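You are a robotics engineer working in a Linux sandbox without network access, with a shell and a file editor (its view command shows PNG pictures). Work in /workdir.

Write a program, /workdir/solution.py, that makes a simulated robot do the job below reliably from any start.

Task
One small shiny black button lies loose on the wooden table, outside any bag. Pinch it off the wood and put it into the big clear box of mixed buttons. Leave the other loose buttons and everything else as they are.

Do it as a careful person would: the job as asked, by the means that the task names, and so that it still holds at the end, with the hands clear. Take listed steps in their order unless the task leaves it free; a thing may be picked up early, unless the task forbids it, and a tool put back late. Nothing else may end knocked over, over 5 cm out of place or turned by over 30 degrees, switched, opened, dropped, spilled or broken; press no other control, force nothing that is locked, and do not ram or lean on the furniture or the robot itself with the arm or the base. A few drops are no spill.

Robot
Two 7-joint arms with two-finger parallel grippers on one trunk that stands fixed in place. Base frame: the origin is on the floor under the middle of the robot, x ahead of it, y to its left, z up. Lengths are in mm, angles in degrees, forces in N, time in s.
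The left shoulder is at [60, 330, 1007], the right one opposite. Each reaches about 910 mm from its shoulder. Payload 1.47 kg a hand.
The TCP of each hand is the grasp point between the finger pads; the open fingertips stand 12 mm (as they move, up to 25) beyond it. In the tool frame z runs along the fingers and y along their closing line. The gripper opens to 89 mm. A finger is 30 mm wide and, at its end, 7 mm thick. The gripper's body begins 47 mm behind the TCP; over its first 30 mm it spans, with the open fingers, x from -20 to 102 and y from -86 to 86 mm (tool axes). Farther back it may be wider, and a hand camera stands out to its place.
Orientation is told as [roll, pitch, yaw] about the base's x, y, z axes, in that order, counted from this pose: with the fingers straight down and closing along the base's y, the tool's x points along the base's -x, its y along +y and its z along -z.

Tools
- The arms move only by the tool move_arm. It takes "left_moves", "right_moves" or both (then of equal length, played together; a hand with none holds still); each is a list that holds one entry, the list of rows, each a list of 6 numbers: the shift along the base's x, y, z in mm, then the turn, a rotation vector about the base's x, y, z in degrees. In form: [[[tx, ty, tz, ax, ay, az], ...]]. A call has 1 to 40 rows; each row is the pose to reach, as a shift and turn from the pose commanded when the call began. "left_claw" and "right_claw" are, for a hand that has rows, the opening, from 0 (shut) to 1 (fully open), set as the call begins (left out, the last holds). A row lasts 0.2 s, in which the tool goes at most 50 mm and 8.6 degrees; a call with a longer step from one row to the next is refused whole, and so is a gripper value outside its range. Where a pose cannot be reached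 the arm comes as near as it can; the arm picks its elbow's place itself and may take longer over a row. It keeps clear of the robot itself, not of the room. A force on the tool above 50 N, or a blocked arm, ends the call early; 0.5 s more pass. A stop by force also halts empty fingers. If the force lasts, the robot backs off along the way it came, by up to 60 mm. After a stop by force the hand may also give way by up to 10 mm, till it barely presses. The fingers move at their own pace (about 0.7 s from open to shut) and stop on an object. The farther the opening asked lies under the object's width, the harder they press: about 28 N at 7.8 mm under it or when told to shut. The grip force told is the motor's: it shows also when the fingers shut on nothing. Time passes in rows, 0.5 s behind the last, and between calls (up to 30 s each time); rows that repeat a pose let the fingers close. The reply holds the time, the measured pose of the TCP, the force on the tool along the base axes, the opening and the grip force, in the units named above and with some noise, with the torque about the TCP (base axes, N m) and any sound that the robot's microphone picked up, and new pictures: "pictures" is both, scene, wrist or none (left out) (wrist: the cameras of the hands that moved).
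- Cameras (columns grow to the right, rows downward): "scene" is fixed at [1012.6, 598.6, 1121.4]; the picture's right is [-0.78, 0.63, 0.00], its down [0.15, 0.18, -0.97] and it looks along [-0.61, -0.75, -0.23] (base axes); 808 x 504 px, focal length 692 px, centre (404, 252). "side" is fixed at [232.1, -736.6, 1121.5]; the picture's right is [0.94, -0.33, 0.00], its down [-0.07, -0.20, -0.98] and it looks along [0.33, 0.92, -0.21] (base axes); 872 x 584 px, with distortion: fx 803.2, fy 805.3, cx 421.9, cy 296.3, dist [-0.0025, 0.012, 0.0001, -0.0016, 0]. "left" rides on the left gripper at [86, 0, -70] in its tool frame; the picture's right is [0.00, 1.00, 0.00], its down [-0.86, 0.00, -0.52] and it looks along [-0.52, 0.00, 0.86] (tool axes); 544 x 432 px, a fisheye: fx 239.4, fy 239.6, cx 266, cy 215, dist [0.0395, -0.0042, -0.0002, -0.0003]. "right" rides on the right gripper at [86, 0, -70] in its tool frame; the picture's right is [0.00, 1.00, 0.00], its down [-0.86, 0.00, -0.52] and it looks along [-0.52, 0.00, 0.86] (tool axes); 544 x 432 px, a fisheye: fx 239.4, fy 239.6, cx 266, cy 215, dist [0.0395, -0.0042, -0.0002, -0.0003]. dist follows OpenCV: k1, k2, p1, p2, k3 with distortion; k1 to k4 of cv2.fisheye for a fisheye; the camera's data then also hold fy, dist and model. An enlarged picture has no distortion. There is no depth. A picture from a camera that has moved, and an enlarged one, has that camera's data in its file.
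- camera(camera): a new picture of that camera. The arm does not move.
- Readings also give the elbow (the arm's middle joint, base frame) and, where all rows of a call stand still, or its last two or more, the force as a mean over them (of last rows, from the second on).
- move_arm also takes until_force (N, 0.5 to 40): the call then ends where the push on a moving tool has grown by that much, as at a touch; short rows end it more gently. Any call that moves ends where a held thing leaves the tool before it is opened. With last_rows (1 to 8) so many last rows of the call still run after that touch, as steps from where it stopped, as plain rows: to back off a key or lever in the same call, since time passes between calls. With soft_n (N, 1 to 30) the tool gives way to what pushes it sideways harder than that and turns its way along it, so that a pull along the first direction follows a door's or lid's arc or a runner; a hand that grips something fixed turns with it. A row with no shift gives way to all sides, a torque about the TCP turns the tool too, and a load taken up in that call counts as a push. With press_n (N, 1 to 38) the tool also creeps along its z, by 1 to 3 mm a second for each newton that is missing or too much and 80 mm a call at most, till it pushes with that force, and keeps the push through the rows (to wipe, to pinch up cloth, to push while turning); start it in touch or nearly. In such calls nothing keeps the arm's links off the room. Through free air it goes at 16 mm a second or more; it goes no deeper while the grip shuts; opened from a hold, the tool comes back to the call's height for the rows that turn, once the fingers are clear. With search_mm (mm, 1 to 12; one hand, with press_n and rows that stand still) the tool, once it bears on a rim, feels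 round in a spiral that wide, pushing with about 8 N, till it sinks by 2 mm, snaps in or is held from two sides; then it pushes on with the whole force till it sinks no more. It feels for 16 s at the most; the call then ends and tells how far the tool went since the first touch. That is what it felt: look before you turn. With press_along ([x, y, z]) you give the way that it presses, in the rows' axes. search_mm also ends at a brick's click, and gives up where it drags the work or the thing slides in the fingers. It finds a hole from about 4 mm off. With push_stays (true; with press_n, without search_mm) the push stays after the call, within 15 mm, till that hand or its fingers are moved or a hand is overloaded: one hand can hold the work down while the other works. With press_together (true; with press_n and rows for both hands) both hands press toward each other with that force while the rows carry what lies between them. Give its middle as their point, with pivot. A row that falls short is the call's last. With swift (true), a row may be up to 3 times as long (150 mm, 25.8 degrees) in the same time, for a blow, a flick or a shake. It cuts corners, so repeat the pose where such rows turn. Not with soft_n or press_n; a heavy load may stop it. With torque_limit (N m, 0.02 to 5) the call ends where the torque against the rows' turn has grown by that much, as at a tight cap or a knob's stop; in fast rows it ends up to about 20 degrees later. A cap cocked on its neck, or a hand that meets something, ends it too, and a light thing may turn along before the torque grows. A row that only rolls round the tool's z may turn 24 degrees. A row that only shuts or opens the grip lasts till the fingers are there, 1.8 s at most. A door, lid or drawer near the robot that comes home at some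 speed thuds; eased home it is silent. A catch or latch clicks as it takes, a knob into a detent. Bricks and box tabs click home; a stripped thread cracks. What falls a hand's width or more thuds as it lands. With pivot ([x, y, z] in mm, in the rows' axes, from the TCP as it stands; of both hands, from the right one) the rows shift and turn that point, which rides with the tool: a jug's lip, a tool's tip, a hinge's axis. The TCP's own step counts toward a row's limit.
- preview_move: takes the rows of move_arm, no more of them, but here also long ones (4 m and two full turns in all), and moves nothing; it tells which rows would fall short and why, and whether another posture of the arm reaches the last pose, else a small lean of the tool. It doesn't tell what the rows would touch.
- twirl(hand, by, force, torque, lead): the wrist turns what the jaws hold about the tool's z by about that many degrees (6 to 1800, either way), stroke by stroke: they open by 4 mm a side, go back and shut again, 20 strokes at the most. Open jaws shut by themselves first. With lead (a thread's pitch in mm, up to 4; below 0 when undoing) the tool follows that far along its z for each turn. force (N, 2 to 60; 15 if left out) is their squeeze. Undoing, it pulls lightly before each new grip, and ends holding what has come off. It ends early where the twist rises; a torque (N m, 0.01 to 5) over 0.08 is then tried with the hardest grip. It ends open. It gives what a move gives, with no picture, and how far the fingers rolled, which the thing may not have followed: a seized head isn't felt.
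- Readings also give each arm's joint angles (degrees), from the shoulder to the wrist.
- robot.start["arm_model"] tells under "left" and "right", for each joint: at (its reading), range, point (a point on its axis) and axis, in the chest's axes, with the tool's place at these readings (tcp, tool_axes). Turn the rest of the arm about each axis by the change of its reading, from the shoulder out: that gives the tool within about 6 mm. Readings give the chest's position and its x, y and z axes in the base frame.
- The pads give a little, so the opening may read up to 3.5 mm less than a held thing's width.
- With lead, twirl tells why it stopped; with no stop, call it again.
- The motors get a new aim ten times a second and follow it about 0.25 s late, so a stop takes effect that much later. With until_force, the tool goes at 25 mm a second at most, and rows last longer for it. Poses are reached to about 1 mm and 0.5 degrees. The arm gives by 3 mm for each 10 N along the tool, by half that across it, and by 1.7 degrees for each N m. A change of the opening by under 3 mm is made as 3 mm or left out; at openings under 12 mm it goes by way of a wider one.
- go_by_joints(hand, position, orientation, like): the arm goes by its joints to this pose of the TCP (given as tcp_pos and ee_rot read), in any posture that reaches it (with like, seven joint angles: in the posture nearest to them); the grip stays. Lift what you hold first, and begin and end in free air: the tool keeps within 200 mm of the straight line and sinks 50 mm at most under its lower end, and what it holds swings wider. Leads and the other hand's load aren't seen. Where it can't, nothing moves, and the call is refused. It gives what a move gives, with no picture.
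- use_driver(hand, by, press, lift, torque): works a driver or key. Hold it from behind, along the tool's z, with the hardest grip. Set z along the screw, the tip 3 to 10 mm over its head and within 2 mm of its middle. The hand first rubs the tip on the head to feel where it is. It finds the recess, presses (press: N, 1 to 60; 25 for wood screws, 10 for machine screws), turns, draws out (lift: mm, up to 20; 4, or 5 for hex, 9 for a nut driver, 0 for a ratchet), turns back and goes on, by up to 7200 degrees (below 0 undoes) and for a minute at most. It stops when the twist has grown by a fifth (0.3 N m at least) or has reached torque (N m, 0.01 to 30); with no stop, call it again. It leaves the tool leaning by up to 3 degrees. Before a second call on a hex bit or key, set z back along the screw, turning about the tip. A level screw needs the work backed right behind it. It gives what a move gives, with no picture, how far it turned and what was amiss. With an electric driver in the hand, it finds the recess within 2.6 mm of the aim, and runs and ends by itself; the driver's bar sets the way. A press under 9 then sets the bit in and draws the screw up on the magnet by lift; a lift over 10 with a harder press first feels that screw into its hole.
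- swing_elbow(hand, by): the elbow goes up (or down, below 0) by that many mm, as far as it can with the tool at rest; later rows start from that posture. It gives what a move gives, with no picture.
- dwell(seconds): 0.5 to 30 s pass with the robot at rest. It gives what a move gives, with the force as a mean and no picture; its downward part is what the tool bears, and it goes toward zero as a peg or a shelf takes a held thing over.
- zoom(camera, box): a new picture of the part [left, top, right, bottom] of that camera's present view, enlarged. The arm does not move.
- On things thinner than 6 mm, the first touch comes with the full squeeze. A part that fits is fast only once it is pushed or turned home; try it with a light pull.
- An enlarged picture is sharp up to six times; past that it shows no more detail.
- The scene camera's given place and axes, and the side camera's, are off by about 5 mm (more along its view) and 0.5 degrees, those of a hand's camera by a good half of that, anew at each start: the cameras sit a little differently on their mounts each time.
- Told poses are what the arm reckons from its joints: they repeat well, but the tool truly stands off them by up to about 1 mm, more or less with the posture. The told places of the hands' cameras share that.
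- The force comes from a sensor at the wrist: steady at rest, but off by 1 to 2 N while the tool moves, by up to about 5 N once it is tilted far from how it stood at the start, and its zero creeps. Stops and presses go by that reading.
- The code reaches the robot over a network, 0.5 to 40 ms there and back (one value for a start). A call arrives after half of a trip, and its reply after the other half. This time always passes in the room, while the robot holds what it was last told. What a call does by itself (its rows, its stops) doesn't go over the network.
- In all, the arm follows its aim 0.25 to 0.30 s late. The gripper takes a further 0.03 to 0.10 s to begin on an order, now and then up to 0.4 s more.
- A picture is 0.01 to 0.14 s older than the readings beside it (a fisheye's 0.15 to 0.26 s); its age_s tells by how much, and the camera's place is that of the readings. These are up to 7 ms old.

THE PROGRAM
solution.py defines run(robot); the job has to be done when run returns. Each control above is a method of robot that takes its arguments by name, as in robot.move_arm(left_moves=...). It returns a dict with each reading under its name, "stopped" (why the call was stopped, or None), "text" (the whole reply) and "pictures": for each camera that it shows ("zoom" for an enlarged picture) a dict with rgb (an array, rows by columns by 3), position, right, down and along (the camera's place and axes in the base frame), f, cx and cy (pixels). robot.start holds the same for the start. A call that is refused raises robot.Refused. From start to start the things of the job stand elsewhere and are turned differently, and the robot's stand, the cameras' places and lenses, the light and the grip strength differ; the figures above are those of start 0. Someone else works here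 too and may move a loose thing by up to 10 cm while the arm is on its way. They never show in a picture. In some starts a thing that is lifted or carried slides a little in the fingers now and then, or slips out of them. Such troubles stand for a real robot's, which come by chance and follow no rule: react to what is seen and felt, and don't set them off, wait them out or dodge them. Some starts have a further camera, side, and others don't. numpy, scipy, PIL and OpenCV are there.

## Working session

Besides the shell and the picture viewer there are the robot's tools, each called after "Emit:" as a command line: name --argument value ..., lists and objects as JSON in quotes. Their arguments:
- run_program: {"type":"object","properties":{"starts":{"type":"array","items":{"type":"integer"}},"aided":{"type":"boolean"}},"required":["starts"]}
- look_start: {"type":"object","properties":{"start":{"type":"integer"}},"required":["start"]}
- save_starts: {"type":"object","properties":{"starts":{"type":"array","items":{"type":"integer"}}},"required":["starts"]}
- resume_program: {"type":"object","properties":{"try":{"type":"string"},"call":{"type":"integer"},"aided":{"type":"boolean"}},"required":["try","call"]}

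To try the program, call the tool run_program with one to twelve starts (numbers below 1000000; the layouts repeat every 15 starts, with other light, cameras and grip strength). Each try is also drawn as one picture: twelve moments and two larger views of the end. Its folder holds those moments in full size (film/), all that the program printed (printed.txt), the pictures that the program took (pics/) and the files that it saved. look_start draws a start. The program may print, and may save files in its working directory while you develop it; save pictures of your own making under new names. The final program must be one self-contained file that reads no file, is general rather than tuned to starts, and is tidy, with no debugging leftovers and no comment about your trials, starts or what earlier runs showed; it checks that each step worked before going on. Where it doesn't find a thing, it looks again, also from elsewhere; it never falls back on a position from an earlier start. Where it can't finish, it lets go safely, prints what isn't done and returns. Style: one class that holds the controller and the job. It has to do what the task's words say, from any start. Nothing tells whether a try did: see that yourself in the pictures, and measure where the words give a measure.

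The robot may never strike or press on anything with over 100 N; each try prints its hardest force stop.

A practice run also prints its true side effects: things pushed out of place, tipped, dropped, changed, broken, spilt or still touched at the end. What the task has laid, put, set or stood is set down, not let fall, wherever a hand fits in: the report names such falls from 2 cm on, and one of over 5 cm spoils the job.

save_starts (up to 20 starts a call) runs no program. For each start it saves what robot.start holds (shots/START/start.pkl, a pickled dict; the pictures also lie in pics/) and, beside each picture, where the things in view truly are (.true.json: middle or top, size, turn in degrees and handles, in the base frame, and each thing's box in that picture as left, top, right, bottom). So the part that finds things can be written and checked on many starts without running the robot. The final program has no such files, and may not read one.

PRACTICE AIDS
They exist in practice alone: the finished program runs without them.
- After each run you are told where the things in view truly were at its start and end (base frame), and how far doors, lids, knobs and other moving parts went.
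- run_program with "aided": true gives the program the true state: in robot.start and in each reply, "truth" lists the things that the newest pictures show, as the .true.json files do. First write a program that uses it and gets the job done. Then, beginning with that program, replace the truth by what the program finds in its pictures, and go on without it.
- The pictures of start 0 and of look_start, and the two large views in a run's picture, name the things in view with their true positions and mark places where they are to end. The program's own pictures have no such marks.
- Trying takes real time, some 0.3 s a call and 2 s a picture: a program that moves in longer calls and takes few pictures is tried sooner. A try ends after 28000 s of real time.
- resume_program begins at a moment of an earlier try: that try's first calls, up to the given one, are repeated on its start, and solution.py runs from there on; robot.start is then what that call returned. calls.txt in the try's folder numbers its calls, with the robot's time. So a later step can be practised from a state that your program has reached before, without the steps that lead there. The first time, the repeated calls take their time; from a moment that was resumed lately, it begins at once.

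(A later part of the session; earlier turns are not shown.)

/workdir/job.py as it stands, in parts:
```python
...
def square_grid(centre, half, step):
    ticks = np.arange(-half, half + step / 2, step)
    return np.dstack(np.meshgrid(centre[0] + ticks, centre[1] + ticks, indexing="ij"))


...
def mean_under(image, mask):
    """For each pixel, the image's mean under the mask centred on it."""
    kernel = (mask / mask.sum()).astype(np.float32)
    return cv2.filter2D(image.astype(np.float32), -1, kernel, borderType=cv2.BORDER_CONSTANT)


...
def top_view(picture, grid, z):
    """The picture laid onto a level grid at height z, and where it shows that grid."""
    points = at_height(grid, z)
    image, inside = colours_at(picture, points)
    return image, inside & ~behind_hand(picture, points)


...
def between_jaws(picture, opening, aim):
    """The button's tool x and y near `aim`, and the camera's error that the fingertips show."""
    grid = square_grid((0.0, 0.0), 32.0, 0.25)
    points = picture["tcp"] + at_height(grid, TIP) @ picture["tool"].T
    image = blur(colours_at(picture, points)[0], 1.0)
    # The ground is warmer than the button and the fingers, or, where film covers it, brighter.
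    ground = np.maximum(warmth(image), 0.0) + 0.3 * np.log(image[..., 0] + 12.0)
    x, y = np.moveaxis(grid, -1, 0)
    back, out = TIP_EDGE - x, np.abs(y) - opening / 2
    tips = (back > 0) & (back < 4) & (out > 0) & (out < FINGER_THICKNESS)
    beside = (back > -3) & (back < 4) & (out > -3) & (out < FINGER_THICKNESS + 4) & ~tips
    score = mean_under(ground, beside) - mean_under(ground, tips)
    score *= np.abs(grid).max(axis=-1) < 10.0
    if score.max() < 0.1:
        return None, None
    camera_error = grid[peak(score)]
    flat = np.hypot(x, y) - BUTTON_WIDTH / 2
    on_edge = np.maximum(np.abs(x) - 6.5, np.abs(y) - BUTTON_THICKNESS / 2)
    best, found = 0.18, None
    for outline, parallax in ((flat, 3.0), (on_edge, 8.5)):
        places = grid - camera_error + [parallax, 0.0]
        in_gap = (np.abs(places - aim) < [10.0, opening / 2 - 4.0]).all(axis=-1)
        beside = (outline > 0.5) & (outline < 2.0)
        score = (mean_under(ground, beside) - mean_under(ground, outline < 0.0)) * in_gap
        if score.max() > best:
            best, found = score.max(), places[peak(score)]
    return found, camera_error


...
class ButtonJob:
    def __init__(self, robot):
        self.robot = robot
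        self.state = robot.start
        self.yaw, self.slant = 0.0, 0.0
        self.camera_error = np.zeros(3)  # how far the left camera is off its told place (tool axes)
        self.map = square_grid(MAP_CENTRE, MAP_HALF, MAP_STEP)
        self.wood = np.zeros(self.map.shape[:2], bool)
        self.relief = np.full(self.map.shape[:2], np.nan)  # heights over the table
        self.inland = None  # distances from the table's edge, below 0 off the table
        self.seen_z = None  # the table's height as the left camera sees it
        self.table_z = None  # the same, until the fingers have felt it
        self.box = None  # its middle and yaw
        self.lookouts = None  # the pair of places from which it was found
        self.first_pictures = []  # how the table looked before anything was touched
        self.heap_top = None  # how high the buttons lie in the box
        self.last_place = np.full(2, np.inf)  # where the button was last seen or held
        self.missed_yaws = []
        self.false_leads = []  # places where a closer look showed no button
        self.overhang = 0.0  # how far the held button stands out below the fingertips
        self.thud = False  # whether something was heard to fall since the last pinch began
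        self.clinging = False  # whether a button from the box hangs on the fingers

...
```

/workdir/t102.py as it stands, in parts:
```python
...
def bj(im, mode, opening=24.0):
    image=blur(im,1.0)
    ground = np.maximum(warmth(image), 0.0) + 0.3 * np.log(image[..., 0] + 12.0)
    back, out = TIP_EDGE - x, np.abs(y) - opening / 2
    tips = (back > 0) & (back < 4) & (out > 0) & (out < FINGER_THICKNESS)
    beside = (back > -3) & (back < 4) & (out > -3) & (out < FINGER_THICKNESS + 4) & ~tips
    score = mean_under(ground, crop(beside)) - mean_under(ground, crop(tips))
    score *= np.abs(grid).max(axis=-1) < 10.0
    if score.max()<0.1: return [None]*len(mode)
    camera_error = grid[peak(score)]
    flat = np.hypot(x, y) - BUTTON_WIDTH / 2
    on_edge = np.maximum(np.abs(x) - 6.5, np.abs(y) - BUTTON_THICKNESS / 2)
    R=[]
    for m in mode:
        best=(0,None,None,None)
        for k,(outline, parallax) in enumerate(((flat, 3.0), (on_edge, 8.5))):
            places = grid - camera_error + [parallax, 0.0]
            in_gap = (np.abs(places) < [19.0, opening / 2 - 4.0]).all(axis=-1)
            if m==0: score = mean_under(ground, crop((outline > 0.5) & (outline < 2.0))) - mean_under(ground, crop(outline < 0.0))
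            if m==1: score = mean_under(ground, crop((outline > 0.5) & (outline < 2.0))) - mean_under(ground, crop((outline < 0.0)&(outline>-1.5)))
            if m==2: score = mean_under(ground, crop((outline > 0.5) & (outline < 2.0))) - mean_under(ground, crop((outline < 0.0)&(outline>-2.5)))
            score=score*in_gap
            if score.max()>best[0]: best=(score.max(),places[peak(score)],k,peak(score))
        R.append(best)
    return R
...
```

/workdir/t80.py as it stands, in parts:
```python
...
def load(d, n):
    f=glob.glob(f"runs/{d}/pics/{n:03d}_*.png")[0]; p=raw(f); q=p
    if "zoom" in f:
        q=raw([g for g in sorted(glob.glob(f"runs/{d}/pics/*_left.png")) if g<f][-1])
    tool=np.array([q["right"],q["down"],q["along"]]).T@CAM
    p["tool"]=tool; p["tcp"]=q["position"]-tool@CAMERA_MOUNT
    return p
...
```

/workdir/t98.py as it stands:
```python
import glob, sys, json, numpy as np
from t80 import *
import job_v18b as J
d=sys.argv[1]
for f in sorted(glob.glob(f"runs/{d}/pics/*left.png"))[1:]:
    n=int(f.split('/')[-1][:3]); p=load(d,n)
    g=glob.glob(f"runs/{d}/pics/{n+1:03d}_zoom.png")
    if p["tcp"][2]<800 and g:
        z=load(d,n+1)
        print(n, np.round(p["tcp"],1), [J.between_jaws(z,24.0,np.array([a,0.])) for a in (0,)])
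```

View /workdir/v/m.png

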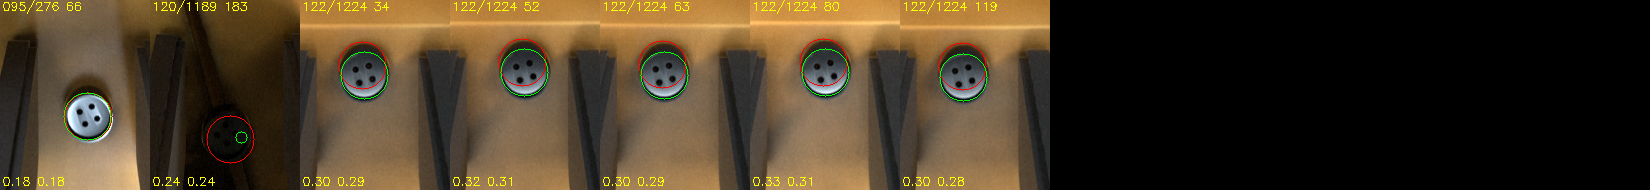

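```bash
cd /workdir && sed -i 's/(outline>-2.5)))/(outline>-1.5)))\n            if m==2 and k==1: score=score*0.8/' t102.py && python3 t102.py && python3 - <<'E'
import pickle
R=pickle.load(open('/workdir/jr.pkl','rb'))
print([(round(r[0][0],2),round(r[1][0],2),r[1][2]) for r in R if r[0] and r[0][2]==1])
E
```

```text
974 10 [0.         0.         0.41461056 0.42280349] [[-0.25       -0.25        0.2949663   0.29546444]
 [ 0.25        0.25        0.60853817  0.583786  ]]
[(np.float32(0.27), np.float32(0.21), 1), (np.float32(0.36), np.float32(0.29), 1), (np.float32(0.45), np.float32(0.36), 1), (np.float32(0.44), np.float32(0.35), 1), (np.float32(0.38), np.float32(0.3), 1), (np.float32(0.43), np.float32(0.34), 1), (np.float32(0.42), np.float32(0.33), 1), (np.float32(0.39), np.float32(0.31), 1), (np.float32(0.37), np.float32(0.29), 1), (np.float32(0.37), np.float32(0.3), 1), (np.float32(0.1), np.float32(0.08), 1), (np.float32(0.45), np.float32(0.36), 1), (np.float32(0.44), np.float32(0.35), 1), (np.float32(0.44), np.float32(0.35), 1), (np.float32(0.41), np.float32(0.33), 1), (np.float32(0.42), np.float32(0.33), 1), (np.float32(0.37), np.float32(0.29), 1), (np.float32(0.33), np.float32(0.26), 1), (np.float32(0.37), np.float32(0.29), 1), (np.float32(0.38), np.float32(0.3), 1), (np.float32(0.43), np.float32(0.34), 1), (np.float32(0.24), np.float32(0.19), 1), (np.float32(0.24), np.float32(0.19), 1), (np.float32(0.06), np.float32(0.05), 1), (np.float32(0.13), np.float32(0.11), 1), (np.float32(0.32), np.float32(0.26), 0), (np.float32(0.46), np.float32(0.36), 1), (np.float32(0.46), np.float32(0.37), 1), (np.float32(0.38), np.float32(0.3), 1), (np.float32(0.39), np.float32(0.31), 1), (np.float32(0.38), np.float32(0.3), 1), (np.float32(0.33), np.float32(0.26), 1), (np.float32(0.32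), np.float32(0.25), 1), (np.float32(0.61), np.float32(0.49), 1), (np.float32(0.51), np.float32(0.41), 1), (np.float32(0.51), np.float32(0.41), 1), (np.float32(0.46), np.float32(0.37), 1), (np.float32(0.44), np.float32(0.35), 1), (np.float32(0.54), np.float32(0.43), 1), (np.float32(0.62), np.float32(0.49), 1), (np.float32(0.2), np.float32(0.16), 1), (np.float32(0.16), np.float32(0.12), 1)]
```

View /workdir/v/m.png

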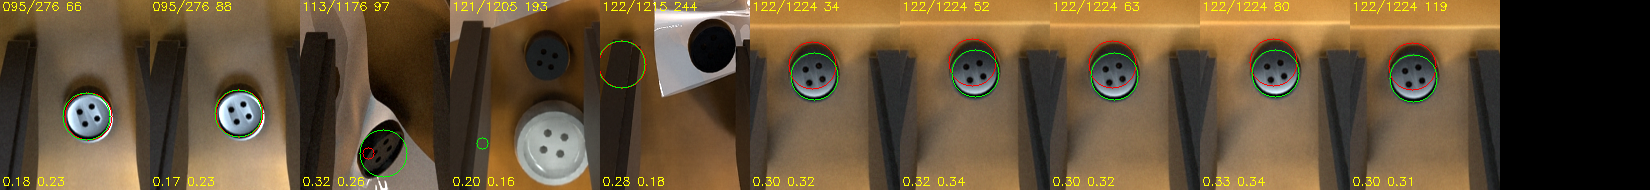

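```bash
cd /workdir && cp job.py job_v18c_faces.py && cp job_v18b.py job.py && python3 - <<'E'
s=open('job.py').read()
s=s.replace("""        self.overhang = 0.0  # how far the held button stands out below the fingertips\n""","")
old="""        beside = (outline > 0.5) & (outline < 2.0)
        score = (mean_under(ground, beside) - mean_under(ground, outline < 0.0)) * in_gap
"""
new="""        beside, border = (outline > 0.5) & (outline < 2.0), (outline < 0.0) & (outline > -2.0)
        score = (mean_under(ground, beside) - mean_under(ground, border)) * in_gap
"""
assert old in s
s=s.replace(old,new)
open('job.py','w').write(s)
E
awk 'length>100' job.py; python3 -c "import job"; cp job.py job_v19.py; cp job.py solution.py; python3 t98.py 122_start1224 >/dev/null
```

```text
(no output)
```

Emit:
run_program --starts '[308,309,310,311,312,313,314,315,316,317,318,319]'

```text
start 308: the program ran to its end; ended at 79 s after 56 calls; force stops 0; side effects: none; picture: runs/123_start308/film.png
truly, at the start (base frame, mm): small button middle [450.0, 275.0, 741.0], turned -94.0 degrees; button box middle [722.0, 0.0, 779.0], turned -44.0 degrees; baseball cap middle [578.0, 387.0, 768.0]; large button middle [608.0, 114.0, 742.0], turned 52.0 degrees; zip bag middle [581.0, 195.0, 740.0]; large button middle [625.0, 142.0, 742.0], turned 12.0 degrees; zip bag middle [752.0, 279.0, 741.0]; large button middle [652.0, 157.0, 742.0], turned -28.0 degrees; zip bag middle [752.0, 262.0, 740.0]; small button middle [692.0, 179.0, 741.0], turned 79.0 degrees; zip bag middle [720.0, 204.0, 741.0]; zip bag middle [784.0, 306.0, 742.0]; bag of a few white buttons middle [803.0, 356.0, 743.0], turned -45.0 degrees; zip bag middle [776.0, 194.0, 743.0]
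truly, at the end (base frame, mm): small button middle [695.0, -2.0, 792.0], turned -96.0 degrees; button box middle [722.0, 0.0, 779.0], turned -44.0 degrees; zip bag middle [581.0, 195.0, 740.0]; large button middle [608.0, 114.0, 742.0], turned 52.0 degrees; large button middle [625.0, 142.0, 742.0], turned 12.0 degrees; large button middle [652.0, 157.0, 742.0], turned -28.0 degrees; small button middle [692.0, 179.0, 741.0], turned 79.0 degrees; baseball cap middle [578.0, 387.0, 768.0]; zip bag middle [720.0, 204.0, 741.0]; zip bag middle [776.0, 194.0, 743.0]; zip bag middle [752.0, 262.0, 740.0]; large button middle [778.0, 110.0, 742.0], turned 110.0 degrees; zip bag middle [752.0, 279.0, 741.0]; bag of large cream buttons middle [822.0, 154.0, 753.0], turned -45.0 degrees; zip bag middle [784.0, 306.0, 742.0]; bag of blue buttons middle [839.0, 187.0, 746.0], turned -45.0 degrees
The black button is set down in the box.

start 309: the program ran to its end; ended at 73 s after 52 calls; force stops 0; side effects: none; picture: runs/123_start309/film.png
truly, at the start (base frame, mm): small button middle [421.0, 159.0, 741.0], turned 60.0 degrees; button box middle [722.0, -70.0, 779.0], turned -44.0 degrees; baseball cap middle [577.0, 317.0, 768.0]; zip bag middle [581.0, 124.0, 740.0]; large button middle [608.0, 44.0, 742.0], turned 52.0 degrees; large button middle [625.0, 71.0, 742.0], turned 12.0 degrees
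truly, at the end (base frame, mm): small button middle [688.0, -83.0, 782.0], turned -27.0 degrees; button box middle [722.0, -70.0, 779.0], turned -44.0 degrees; zip bag middle [581.0, 124.0, 740.0]; baseball cap middle [577.0, 317.0, 768.0]; large button middle [625.0, 71.0, 742.0], turned 12.0 degrees; large button middle [608.0, 44.0, 742.0], turned 52.0 degrees; large button middle [652.0, 87.0, 742.0], turned -28.0 degrees; small button middle [692.0, 109.0, 741.0], turned 79.0 degrees; zip bag middle [720.0, 133.0, 741.0]; zip bag middle [752.0, 191.0, 740.0]; zip bag middle [752.0, 209.0, 741.0]; zip bag middle [776.0, 124.0, 743.0]; zip bag middle [783.0, 235.0, 742.0]; large button middle [778.0, 40.0, 742.0], turned 110.0 degrees; bag of large cream buttons middle [822.0, 84.0, 753.0], turned -45.0 degrees; bag of a few white buttons middle [802.0, 285.0, 743.0], turned -45.0 degrees
The black button is set down in the box.

start 310: the program ran to its end; ended at 73 s after 51 calls; force stops 0; side effects: none; picture: runs/123_start310/film.png
truly, at the start (base frame, mm): small button middle [428.0, 274.0, 741.0], turned 79.0 degrees; button box middle [722.0, 0.0, 779.0], turned -44.0 degrees; baseball cap middle [577.0, 387.0, 768.0]; large button middle [608.0, 114.0, 742.0], turned 52.0 degrees; zip bag middle [581.0, 195.0, 740.0]
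truly, at the end (base frame, mm): small button middle [693.0, -7.0, 786.0], turned 23.0 degrees; button box middle [722.0, 0.0, 779.0], turned -44.0 degrees; zip bag middle [581.0, 195.0, 740.0]; large button middle [608.0, 114.0, 742.0], turned 52.0 degrees; large button middle [625.0, 142.0, 742.0], turned 12.0 degrees; large button middle [652.0, 158.0, 742.0], turned -28.0 degrees; small button middle [692.0, 179.0, 741.0], turned 79.0 degrees; baseball cap middle [577.0, 387.0, 768.0]; zip bag middle [720.0, 204.0, 741.0]; zip bag middle [776.0, 195.0, 743.0]; zip bag middle [752.0, 262.0, 740.0]; large button middle [778.0, 110.0, 742.0], turned 110.0 degrees; zip bag middle [752.0, 280.0, 741.0]; bag of large cream buttons middle [822.0, 154.0, 753.0], turned -45.0 degrees; zip bag middle [783.0, 306.0, 742.0]; bag of blue buttons middle [839.0, 188.0, 746.0], turned -45.0 degrees
The black button is set down in the box.

start 311: the program ran to its end; ended at 75 s after 57 calls; force stops 0; side effects: none; picture: runs/123_start311/film.png
truly, at the start (base frame, mm): small button middle [455.0, 189.0, 741.0], turned 50.0 degrees; button box middle [722.0, -70.0, 779.0], turned -44.0 degrees; baseball cap middle [577.0, 317.0, 768.0]
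truly, at the end (base frame, mm): small button middle [690.0, -63.0, 792.0], turned 76.0 degrees; button box middle [722.0, -70.0, 779.0], turned -44.0 degrees; zip bag middle [581.0, 124.0, 740.0]; baseball cap middle [577.0, 317.0, 768.0]; large button middle [625.0, 71.0, 742.0], turned 12.0 degrees; large button middle [608.0, 44.0, 742.0], turned 52.0 degrees; large button middle [652.0, 87.0, 742.0], turned -28.0 degrees; small button middle [692.0, 109.0, 741.0], turned 79.0 degrees; zip bag middle [720.0, 133.0, 741.0]; zip bag middle [752.0, 191.0, 740.0]; zip bag middle [752.0, 209.0, 741.0]; zip bag middle [776.0, 124.0, 743.0]; zip bag middle [783.0, 235.0, 742.0]; large button middle [778.0, 40.0, 742.0], turned 110.0 degrees; bag of large cream buttons middle [822.0, 84.0, 753.0], turned -45.0 degrees; bag of a few white buttons middle [802.0, 285.0, 743.0], turned -45.0 degrees
The black button is set down in the box.

start 312: the program ran to its end; ended at 73 s after 52 calls; force stops 0; side effects: none; picture: runs/123_start312/film.png
truly, at the start (base frame, mm): small button middle [538.0, 53.0, 741.0], turned -79.0 degrees; button box middle [722.0, -70.0, 779.0], turned -44.0 degrees; baseball cap middle [577.0, 317.0, 768.0]; large button middle [608.0, 44.0, 742.0], turned 52.0 degrees; zip bag middle [581.0, 124.0, 740.0]; large button middle [625.0, 71.0, 742.0], turned 12.0 degrees; large button middle [652.0, 87.0, 742.0], turned -28.0 degrees
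truly, at the end (base frame, mm): small button middle [685.0, -64.0, 793.0], turned 89.0 degrees; button box middle [722.0, -70.0, 779.0], turned -44.0 degrees; zip bag middle [581.0, 124.0, 740.0]; baseball cap middle [577.0, 317.0, 768.0]; large button middle [625.0, 71.0, 742.0], turned 12.0 degrees; large button middle [608.0, 44.0, 742.0], turned 52.0 degrees; large button middle [652.0, 87.0, 742.0], turned -28.0 degrees; small button middle [692.0, 109.0, 741.0], turned 79.0 degrees; zip bag middle [720.0, 133.0, 741.0]; zip bag middle [752.0, 191.0, 740.0]; zip bag middle [752.0, 209.0, 741.0]; zip bag middle [776.0, 124.0, 743.0]; zip bag middle [783.0, 235.0, 742.0]; large button middle [778.0, 40.0, 742.0], turned 110.0 degrees; bag of large cream buttons middle [822.0, 84.0, 753.0], turned -45.0 degrees; bag of a few white buttons middle [802.0, 285.0, 743.0], turned -45.0 degrees
The black button is set down in the box.

start 313: the program ran to its end; ended at 78 s after 55 calls; force stops 0; side effects: none; picture: runs/123_start313/film.png
truly, at the start (base frame, mm): small button middle [401.0, 169.0, 741.0], turned -130.0 degrees; button box middle [687.0, -106.0, 779.0], turned -44.0 degrees; large button middle [573.0, 8.0, 742.0], turned 52.0 degrees; large button middle [590.0, 36.0, 742.0], turned 12.0 degrees; zip bag middle [546.0, 89.0, 740.0]; large button middle [616.0, 52.0, 742.0], turned -28.0 degrees; small button middle [656.0, 73.0, 741.0], turned 79.0 degrees; baseball cap middle [542.0, 281.0, 768.0]; large button middle [743.0, 4.0, 742.0], turned 110.0 degrees; zip bag middle [685.0, 98.0, 741.0]
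truly, at the end (base frame, mm): small button middle [649.0, -103.0, 792.0], turned -162.0 degrees; button box middle [687.0, -106.0, 779.0], turned -44.0 degrees; baseball cap middle [542.0, 281.0, 768.0]; zip bag middle [546.0, 89.0, 740.0]; large button middle [590.0, 36.0, 742.0], turned 12.0 degrees; large button middle [616.0, 52.0, 742.0], turned -28.0 degrees; large button middle [573.0, 8.0, 742.0], turned 52.0 degrees; small button middle [656.0, 73.0, 741.0], turned 79.0 degrees; zip bag middle [685.0, 98.0, 741.0]; zip bag middle [716.0, 174.0, 741.0]; zip bag middle [716.0, 156.0, 740.0]; zip bag middle [741.0, 89.0, 743.0]; zip bag middle [748.0, 200.0, 742.0]; bag of a few white buttons middle [767.0, 250.0, 743.0], turned -45.0 degrees; large button middle [743.0, 4.0, 742.0], turned 110.0 degrees; bag of large cream buttons middle [787.0, 48.0, 753.0], turned -45.0 degrees
The black button is set down in the box.

start 314: the program ran to its end; ended at 76 s after 57 calls; force stops 0; side effects: none; picture: runs/123_start314/film.png
truly, at the start (base frame, mm): small button middle [421.0, 186.0, 741.0], turned -65.0 degrees; button box middle [722.0, -70.0, 779.0], turned -44.0 degrees; baseball cap middle [577.0, 317.0, 768.0]; zip bag middle [581.0, 124.0, 740.0]; large button middle [625.0, 71.0, 742.0], turned 12.0 degrees; large button middle [608.0, 44.0, 742.0], turned 52.0 degrees; large button middle [652.0, 87.0, 742.0], turned -28.0 degrees; small button middle [692.0, 109.0, 741.0], turned 79.0 degrees; zip bag middle [720.0, 133.0, 741.0]
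truly, at the end (base frame, mm): small button middle [686.0, -83.0, 777.0], turned 2.0 degrees; button box middle [722.0, -70.0, 779.0], turned -44.0 degrees; zip bag middle [581.0, 124.0, 740.0]; baseball cap middle [577.0, 317.0, 768.0]; large button middle [625.0, 71.0, 742.0], turned 12.0 degrees; large button middle [608.0, 44.0, 742.0], turned 52.0 degrees; large button middle [652.0, 87.0, 742.0], turned -28.0 degrees; small button middle [692.0, 109.0, 741.0], turned 79.0 degrees; zip bag middle [720.0, 133.0, 741.0]; zip bag middle [752.0, 191.0, 740.0]; zip bag middle [752.0, 209.0, 741.0]; zip bag middle [776.0, 124.0, 743.0]; zip bag middle [783.0, 235.0, 742.0]; large button middle [778.0, 40.0, 742.0], turned 110.0 degrees; bag of large cream buttons middle [822.0, 84.0, 753.0], turned -45.0 degrees; bag of a few white buttons middle [802.0, 285.0, 743.0], turned -45.0 degrees
The black button is set down in the box.

start 315: the program ran to its end; ended at 71 s after 52 calls; force stops 0; side effects: none; picture: runs/123_start315/film.png
truly, at the start (base frame, mm): small button middle [443.0, 164.0, 741.0], turned 13.0 degrees; button box middle [652.0, -70.0, 779.0], turned -44.0 degrees; baseball cap middle [507.0, 317.0, 768.0]; zip bag middle [511.0, 124.0, 740.0]; large button middle [538.0, 44.0, 742.0], turned 52.0 degrees; large button middle [554.0, 71.0, 742.0], turned 12.0 degrees; large button middle [581.0, 87.0, 742.0], turned -28.0 degrees
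truly, at the end (base frame, mm): small button middle [615.0, -67.0, 792.0], turned -53.0 degrees; button box middle [652.0, -70.0, 779.0], turned -44.0 degrees; zip bag middle [511.0, 124.0, 740.0]; large button middle [581.0, 87.0, 742.0], turned -28.0 degrees; large button middle [554.0, 71.0, 742.0], turned 12.0 degrees; baseball cap middle [507.0, 317.0, 768.0]; small button middle [621.0, 109.0, 741.0], turned 79.0 degrees; large button middle [538.0, 44.0, 742.0], turned 52.0 degrees; zip bag middle [649.0, 133.0, 741.0]; zip bag middle [681.0, 191.0, 740.0]; zip bag middle [681.0, 209.0, 741.0]; zip bag middle [705.0, 124.0, 743.0]; zip bag middle [713.0, 235.0, 742.0]; large button middle [708.0, 40.0, 742.0], turned 110.0 degrees; bag of large cream buttons middle [751.0, 84.0, 753.0], turned -45.0 degrees; bag of blue buttons middle [769.0, 117.0, 746.0], turned -45.0 degrees
The black button is set down in the box.

start 316: the program ran to its end; ended at 79 s after 55 calls; force stops 0; side effects: none; picture: runs/123_start316/film.png
truly, at the start (base frame, mm): small button middle [395.0, 206.0, 741.0], turned 1.0 degrees; button box middle [652.0, -71.0, 779.0], turned -44.0 degrees; large button middle [538.0, 43.0, 742.0], turned 52.0 degrees; baseball cap middle [507.0, 316.0, 768.0]; large button middle [554.0, 71.0, 742.0], turned 12.0 degrees; large button middle [581.0, 87.0, 742.0], turned -28.0 degrees; zip bag middle [511.0, 124.0, 740.0]; small button middle [621.0, 108.0, 741.0], turned 79.0 degrees; large button middle [708.0, 39.0, 742.0], turned 110.0 degrees; zip bag middle [649.0, 133.0, 741.0]
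truly, at the end (base frame, mm): small button middle [618.0, -64.0, 793.0], turned 48.0 degrees; button box middle [652.0, -71.0, 779.0], turned -44.0 degrees; zip bag middle [511.0, 124.0, 740.0]; large button middle [581.0, 87.0, 742.0], turned -28.0 degrees; large button middle [554.0, 71.0, 742.0], turned 12.0 degrees; baseball cap middle [507.0, 316.0, 768.0]; small button middle [621.0, 108.0, 741.0], turned 79.0 degrees; large button middle [538.0, 43.0, 742.0], turned 52.0 degrees; zip bag middle [649.0, 133.0, 741.0]; zip bag middle [681.0, 191.0, 740.0]; zip bag middle [681.0, 209.0, 741.0]; zip bag middle [705.0, 124.0, 743.0]; zip bag middle [713.0, 235.0, 742.0]; large button middle [708.0, 39.0, 742.0], turned 110.0 degrees; bag of large cream buttons middle [751.0, 83.0, 753.0], turned -45.0 degrees; bag of blue buttons middle [769.0, 117.0, 746.0], turned -45.0 degrees
The black button is set down in the box.

start 317: the program ran to its end; ended at 74 s after 57 calls; force stops 0; side effects: none; picture: runs/123_start317/film.png
truly, at the start (base frame, mm): small button middle [536.0, 95.0, 741.0], turned 137.0 degrees; button box middle [722.0, -70.0, 779.0], turned -44.0 degrees; baseball cap middle [577.0, 317.0, 768.0]; large button middle [608.0, 44.0, 742.0], turned 52.0 degrees; zip bag middle [581.0, 124.0, 740.0]
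truly, at the end (base frame, mm): small button middle [685.0, -63.0, 794.0], turned 102.0 degrees; button box middle [722.0, -70.0, 779.0], turned -44.0 degrees; zip bag middle [581.0, 124.0, 740.0]; baseball cap middle [577.0, 317.0, 768.0]; large button middle [625.0, 71.0, 742.0], turned 12.0 degrees; large button middle [608.0, 44.0, 742.0], turned 52.0 degrees; large button middle [652.0, 87.0, 742.0], turned -28.0 degrees; small button middle [692.0, 109.0, 741.0], turned 79.0 degrees; zip bag middle [720.0, 133.0, 741.0]; zip bag middle [752.0, 191.0, 740.0]; zip bag middle [752.0, 209.0, 741.0]; zip bag middle [776.0, 124.0, 743.0]; zip bag middle [783.0, 235.0, 742.0]; large button middle [778.0, 40.0, 742.0], turned 110.0 degrees; bag of large cream buttons middle [822.0, 84.0, 753.0], turned -45.0 degrees; bag of a few white buttons middle [802.0, 285.0, 743.0], turned -45.0 degrees
The black button is set down in the box.

start 318: the program ran to its end; ended at 59 s after 49 calls; force stops 0; side effects: small button was let fall 2 cm into its place; picture: runs/123_start318/film.png
truly, at the start (base frame, mm): small button middle [439.0, 176.0, 741.0], turned 110.0 degrees; button box middle [687.0, -35.0, 779.0], turned -44.0 degrees; baseball cap middle [542.0, 352.0, 768.0]; zip bag middle [546.0, 160.0, 740.0]; large button middle [590.0, 107.0, 742.0], turned 12.0 degrees; large button middle [573.0, 79.0, 742.0], turned 52.0 degrees; large button middle [616.0, 122.0, 742.0], turned -28.0 degrees; small button middle [656.0, 144.0, 741.0], turned 79.0 degrees; zip bag middle [685.0, 169.0, 741.0]
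truly, at the end (base frame, mm): small button middle [639.0, -8.0, 791.0], turned 178.0 degrees; button box middle [687.0, -35.0, 779.0], turned -44.0 degrees; zip bag middle [546.0, 160.0, 740.0]; large button middle [590.0, 107.0, 742.0], turned 12.0 degrees; large button middle [573.0, 79.0, 742.0], turned 52.0 degrees; large button middle [616.0, 122.0, 742.0], turned -28.0 degrees; small button middle [656.0, 144.0, 741.0], turned 79.0 degrees; baseball cap middle [542.0, 352.0, 768.0]; zip bag middle [685.0, 169.0, 741.0]; zip bag middle [716.0, 227.0, 740.0]; zip bag middle [716.0, 244.0, 741.0]; zip bag middle [741.0, 159.0, 743.0]; large button middle [743.0, 75.0, 742.0], turned 110.0 degrees; bag of large cream buttons middle [787.0, 119.0, 753.0], turned -45.0 degrees; zip bag middle [748.0, 271.0, 742.0]; bag of blue buttons middle [804.0, 152.0, 746.0], turned -45.0 degrees
Not set down: the black button slipped out over the box. It is nowhere on the table, so it should lie in the box.

start 319: the program ran to its end; ended at 79 s after 57 calls; force stops 0; side effects: none; picture: runs/123_start319/film.png
truly, at the start (base frame, mm): button box middle [722.0, -71.0, 779.0], turned -44.0 degrees; baseball cap middle [578.0, 316.0, 768.0]; zip bag middle [581.0, 124.0, 740.0]; large button middle [625.0, 71.0, 742.0], turned 12.0 degrees; large button middle [608.0, 43.0, 742.0], turned 52.0 degrees; large button middle [652.0, 87.0, 742.0], turned -28.0 degrees
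truly, at the end (base frame, mm): button box middle [722.0, -71.0, 779.0], turned -44.0 degrees; zip bag middle [581.0, 124.0, 740.0]; baseball cap middle [578.0, 316.0, 768.0]; large button middle [625.0, 71.0, 742.0], turned 12.0 degrees; large button middle [608.0, 43.0, 742.0], turned 52.0 degrees; large button middle [652.0, 87.0, 742.0], turned -28.0 degrees; small button middle [692.0, 108.0, 741.0], turned 79.0 degrees; zip bag middle [720.0, 133.0, 741.0]; zip bag middle [752.0, 191.0, 740.0]; zip bag middle [752.0, 209.0, 741.0]; zip bag middle [776.0, 124.0, 743.0]; zip bag middle [784.0, 235.0, 742.0]; large button middle [778.0, 39.0, 742.0], turned 110.0 degrees; bag of large cream buttons middle [822.0, 83.0, 753.0], turned -45.0 degrees; bag of a few white buttons middle [803.0, 285.0, 743.0], turned -45.0 degrees; bag of blue buttons middle [839.0, 117.0, 746.0], turned -45.0 degrees
The black button is set down in the box.
```

```bash
cd /workdir && cat tips.py | head -30; python3 tips.py 123; cat pv.py | head -30; ls runs/123_start319/pics runs/123_start319/film
```

```text
from t80 import *
import sys
ims = []
for d in sorted(sum((glob.glob(f"runs/{a}_start*") for a in sys.argv[1:]), [])):
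    fs = sorted(glob.glob(d + "/pics/*left.png")); f = fs[-1]
    im = cv2.imread(f)[205:305, 206:326].copy(); cv2.putText(im, d.split("start")[1], (2, 12), 0, .45, (0, 255, 255), 1); ims.append(im)
while len(ims) % 12: ims.append(ims[0] * 0)
cv2.imwrite("v/tips.png", np.vstack([np.hstack(ims[i:i+12]) for i in range(0, len(ims), 12)]))
import glob, cv2, numpy as np, sys
d=sys.argv[1]; ims=[]
for n in sys.argv[2:]:
    f=glob.glob(f"runs/{d}/pics/{int(n):03d}_*.png")[0]; im=cv2.imread(f); s=min(420/im.shape[1],330/im.shape[0])
    im=cv2.resize(im,None,fx=s,fy=s,interpolation=cv2.INTER_AREA); c=np.zeros((330,420,3),np.uint8); c[:im.shape[0],:im.shape[1]]=im[:330,:420]
    cv2.putText(c,f.split('/')[-1],(4,18),0,.6,(0,255,255),2); ims.append(c)
while len(ims)%3: ims.append(ims[0]*0)
cv2.imwrite("v/m.png", np.vstack([np.hstack(ims[i:i+3]) for i in range(0,len(ims),3)]))
runs/123_start319/film:
00_0s.png
01_5s.png
02_10s.png
03_19s.png
04_30s.png
05_36s.png
06_44s.png
07_50s.png
08_62s.png
09_69s.png
10_77s.png
11_79s.png

runs/123_start319/pics:
000_left.json
000_left.png
000_right.json
000_right.png
000_scene.json
000_scene.png
000_side.json
000_side.png
006_left.json
006_left.png
010_left.json
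010_left.png
013_left.json
013_left.png
014_zoom.json
014_zoom.png
017_left.json
017_left.png
018_zoom.json
018_zoom.png
023_left.json
023_left.png
024_zoom.json
024_zoom.png
028_left.json
028_left.png
029_zoom.json
029_zoom.png
034_right.json
034_right.png
038_right.json
038_right.png
052_left.json
052_left.png
055_left.json
055_left.png
059_left.json
059_left.png
060_zoom.json
060_zoom.png
061_zoom.json
061_zoom.png
062_zoom.json
062_zoom.png
063_zoom.json
063_zoom.png
064_zoom.json
064_zoom.png
065_zoom.json
065_zoom.png
066_zoom.json
066_zoom.png
067_zoom.json
067_zoom.png
```

View /workdir/v/tips.png

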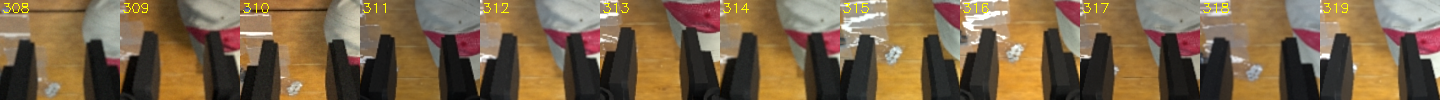

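View /workdir/runs/123_start319/film.png

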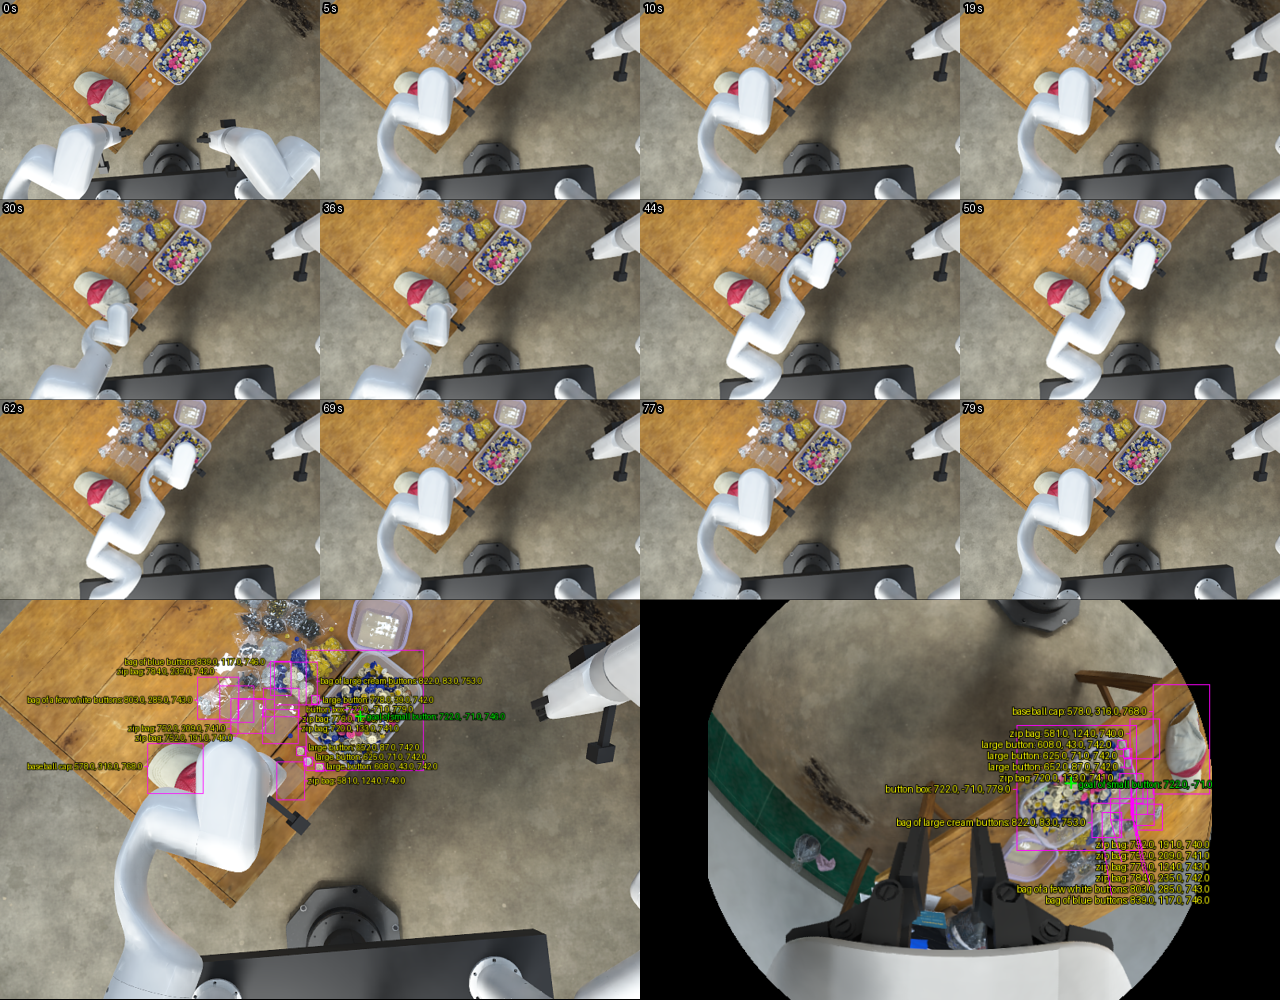

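```bash
cd /workdir && python3 - <<'E'
from t80 import *
d="123_start319"
ims=[cv2.resize(cv2.imread(f"runs/{d}/pics/029_zoom.png"),(380,380),interpolation=cv2.INTER_AREA)]
p=load(d,29); print(p["tcp"])
for n in (10,59):
    q=load(d,n); g=square_grid(p["tcp"][:2],47.5,.25); ims.append(top_view(q,g,741.)[0][...,::-1][:380,:380].astype(np.uint8))
for n in (10,59):
    q=load(d,n); g=square_grid((692,-70),63,1/3); ims.append(cv2.resize(top_view(q,g,795.)[0][...,::-1].astype(np.uint8),(380,380)))
cv2.imwrite("v/m.png",np.hstack(ims))
E
sed -n 30,58p runs/123_start319/calls.txt | tr '\n' ';'
```

```text
[470.95171828 204.09094114 766.28474118]
30 43.8 s move_arm;31 44.9 s dwell;32 44.9 s camera;33 47.2 s move_arm;34 48.6 s move_arm;35 49.5 s move_arm;36 62.0 s dwell;37 63.0 s move_arm;38 64.0 s move_arm;39 65.6 s move_arm;40 66.5 s move_arm;41 68.7 s move_arm;42 69.7 s dwell;43 69.7 s camera;44 70.5 s move_arm;45 71.5 s dwell;46 71.5 s camera;47 77.0 s dwell;48 78.0 s dwell;49 78.0 s camera;50 78.1 s zoom;51 78.1 s zoom;52 78.2 s zoom;53 78.3 s zoom;54 78.4 s zoom;55 78.5 s zoom;56 78.6 s zoom;57 78.6 s zoom;
```

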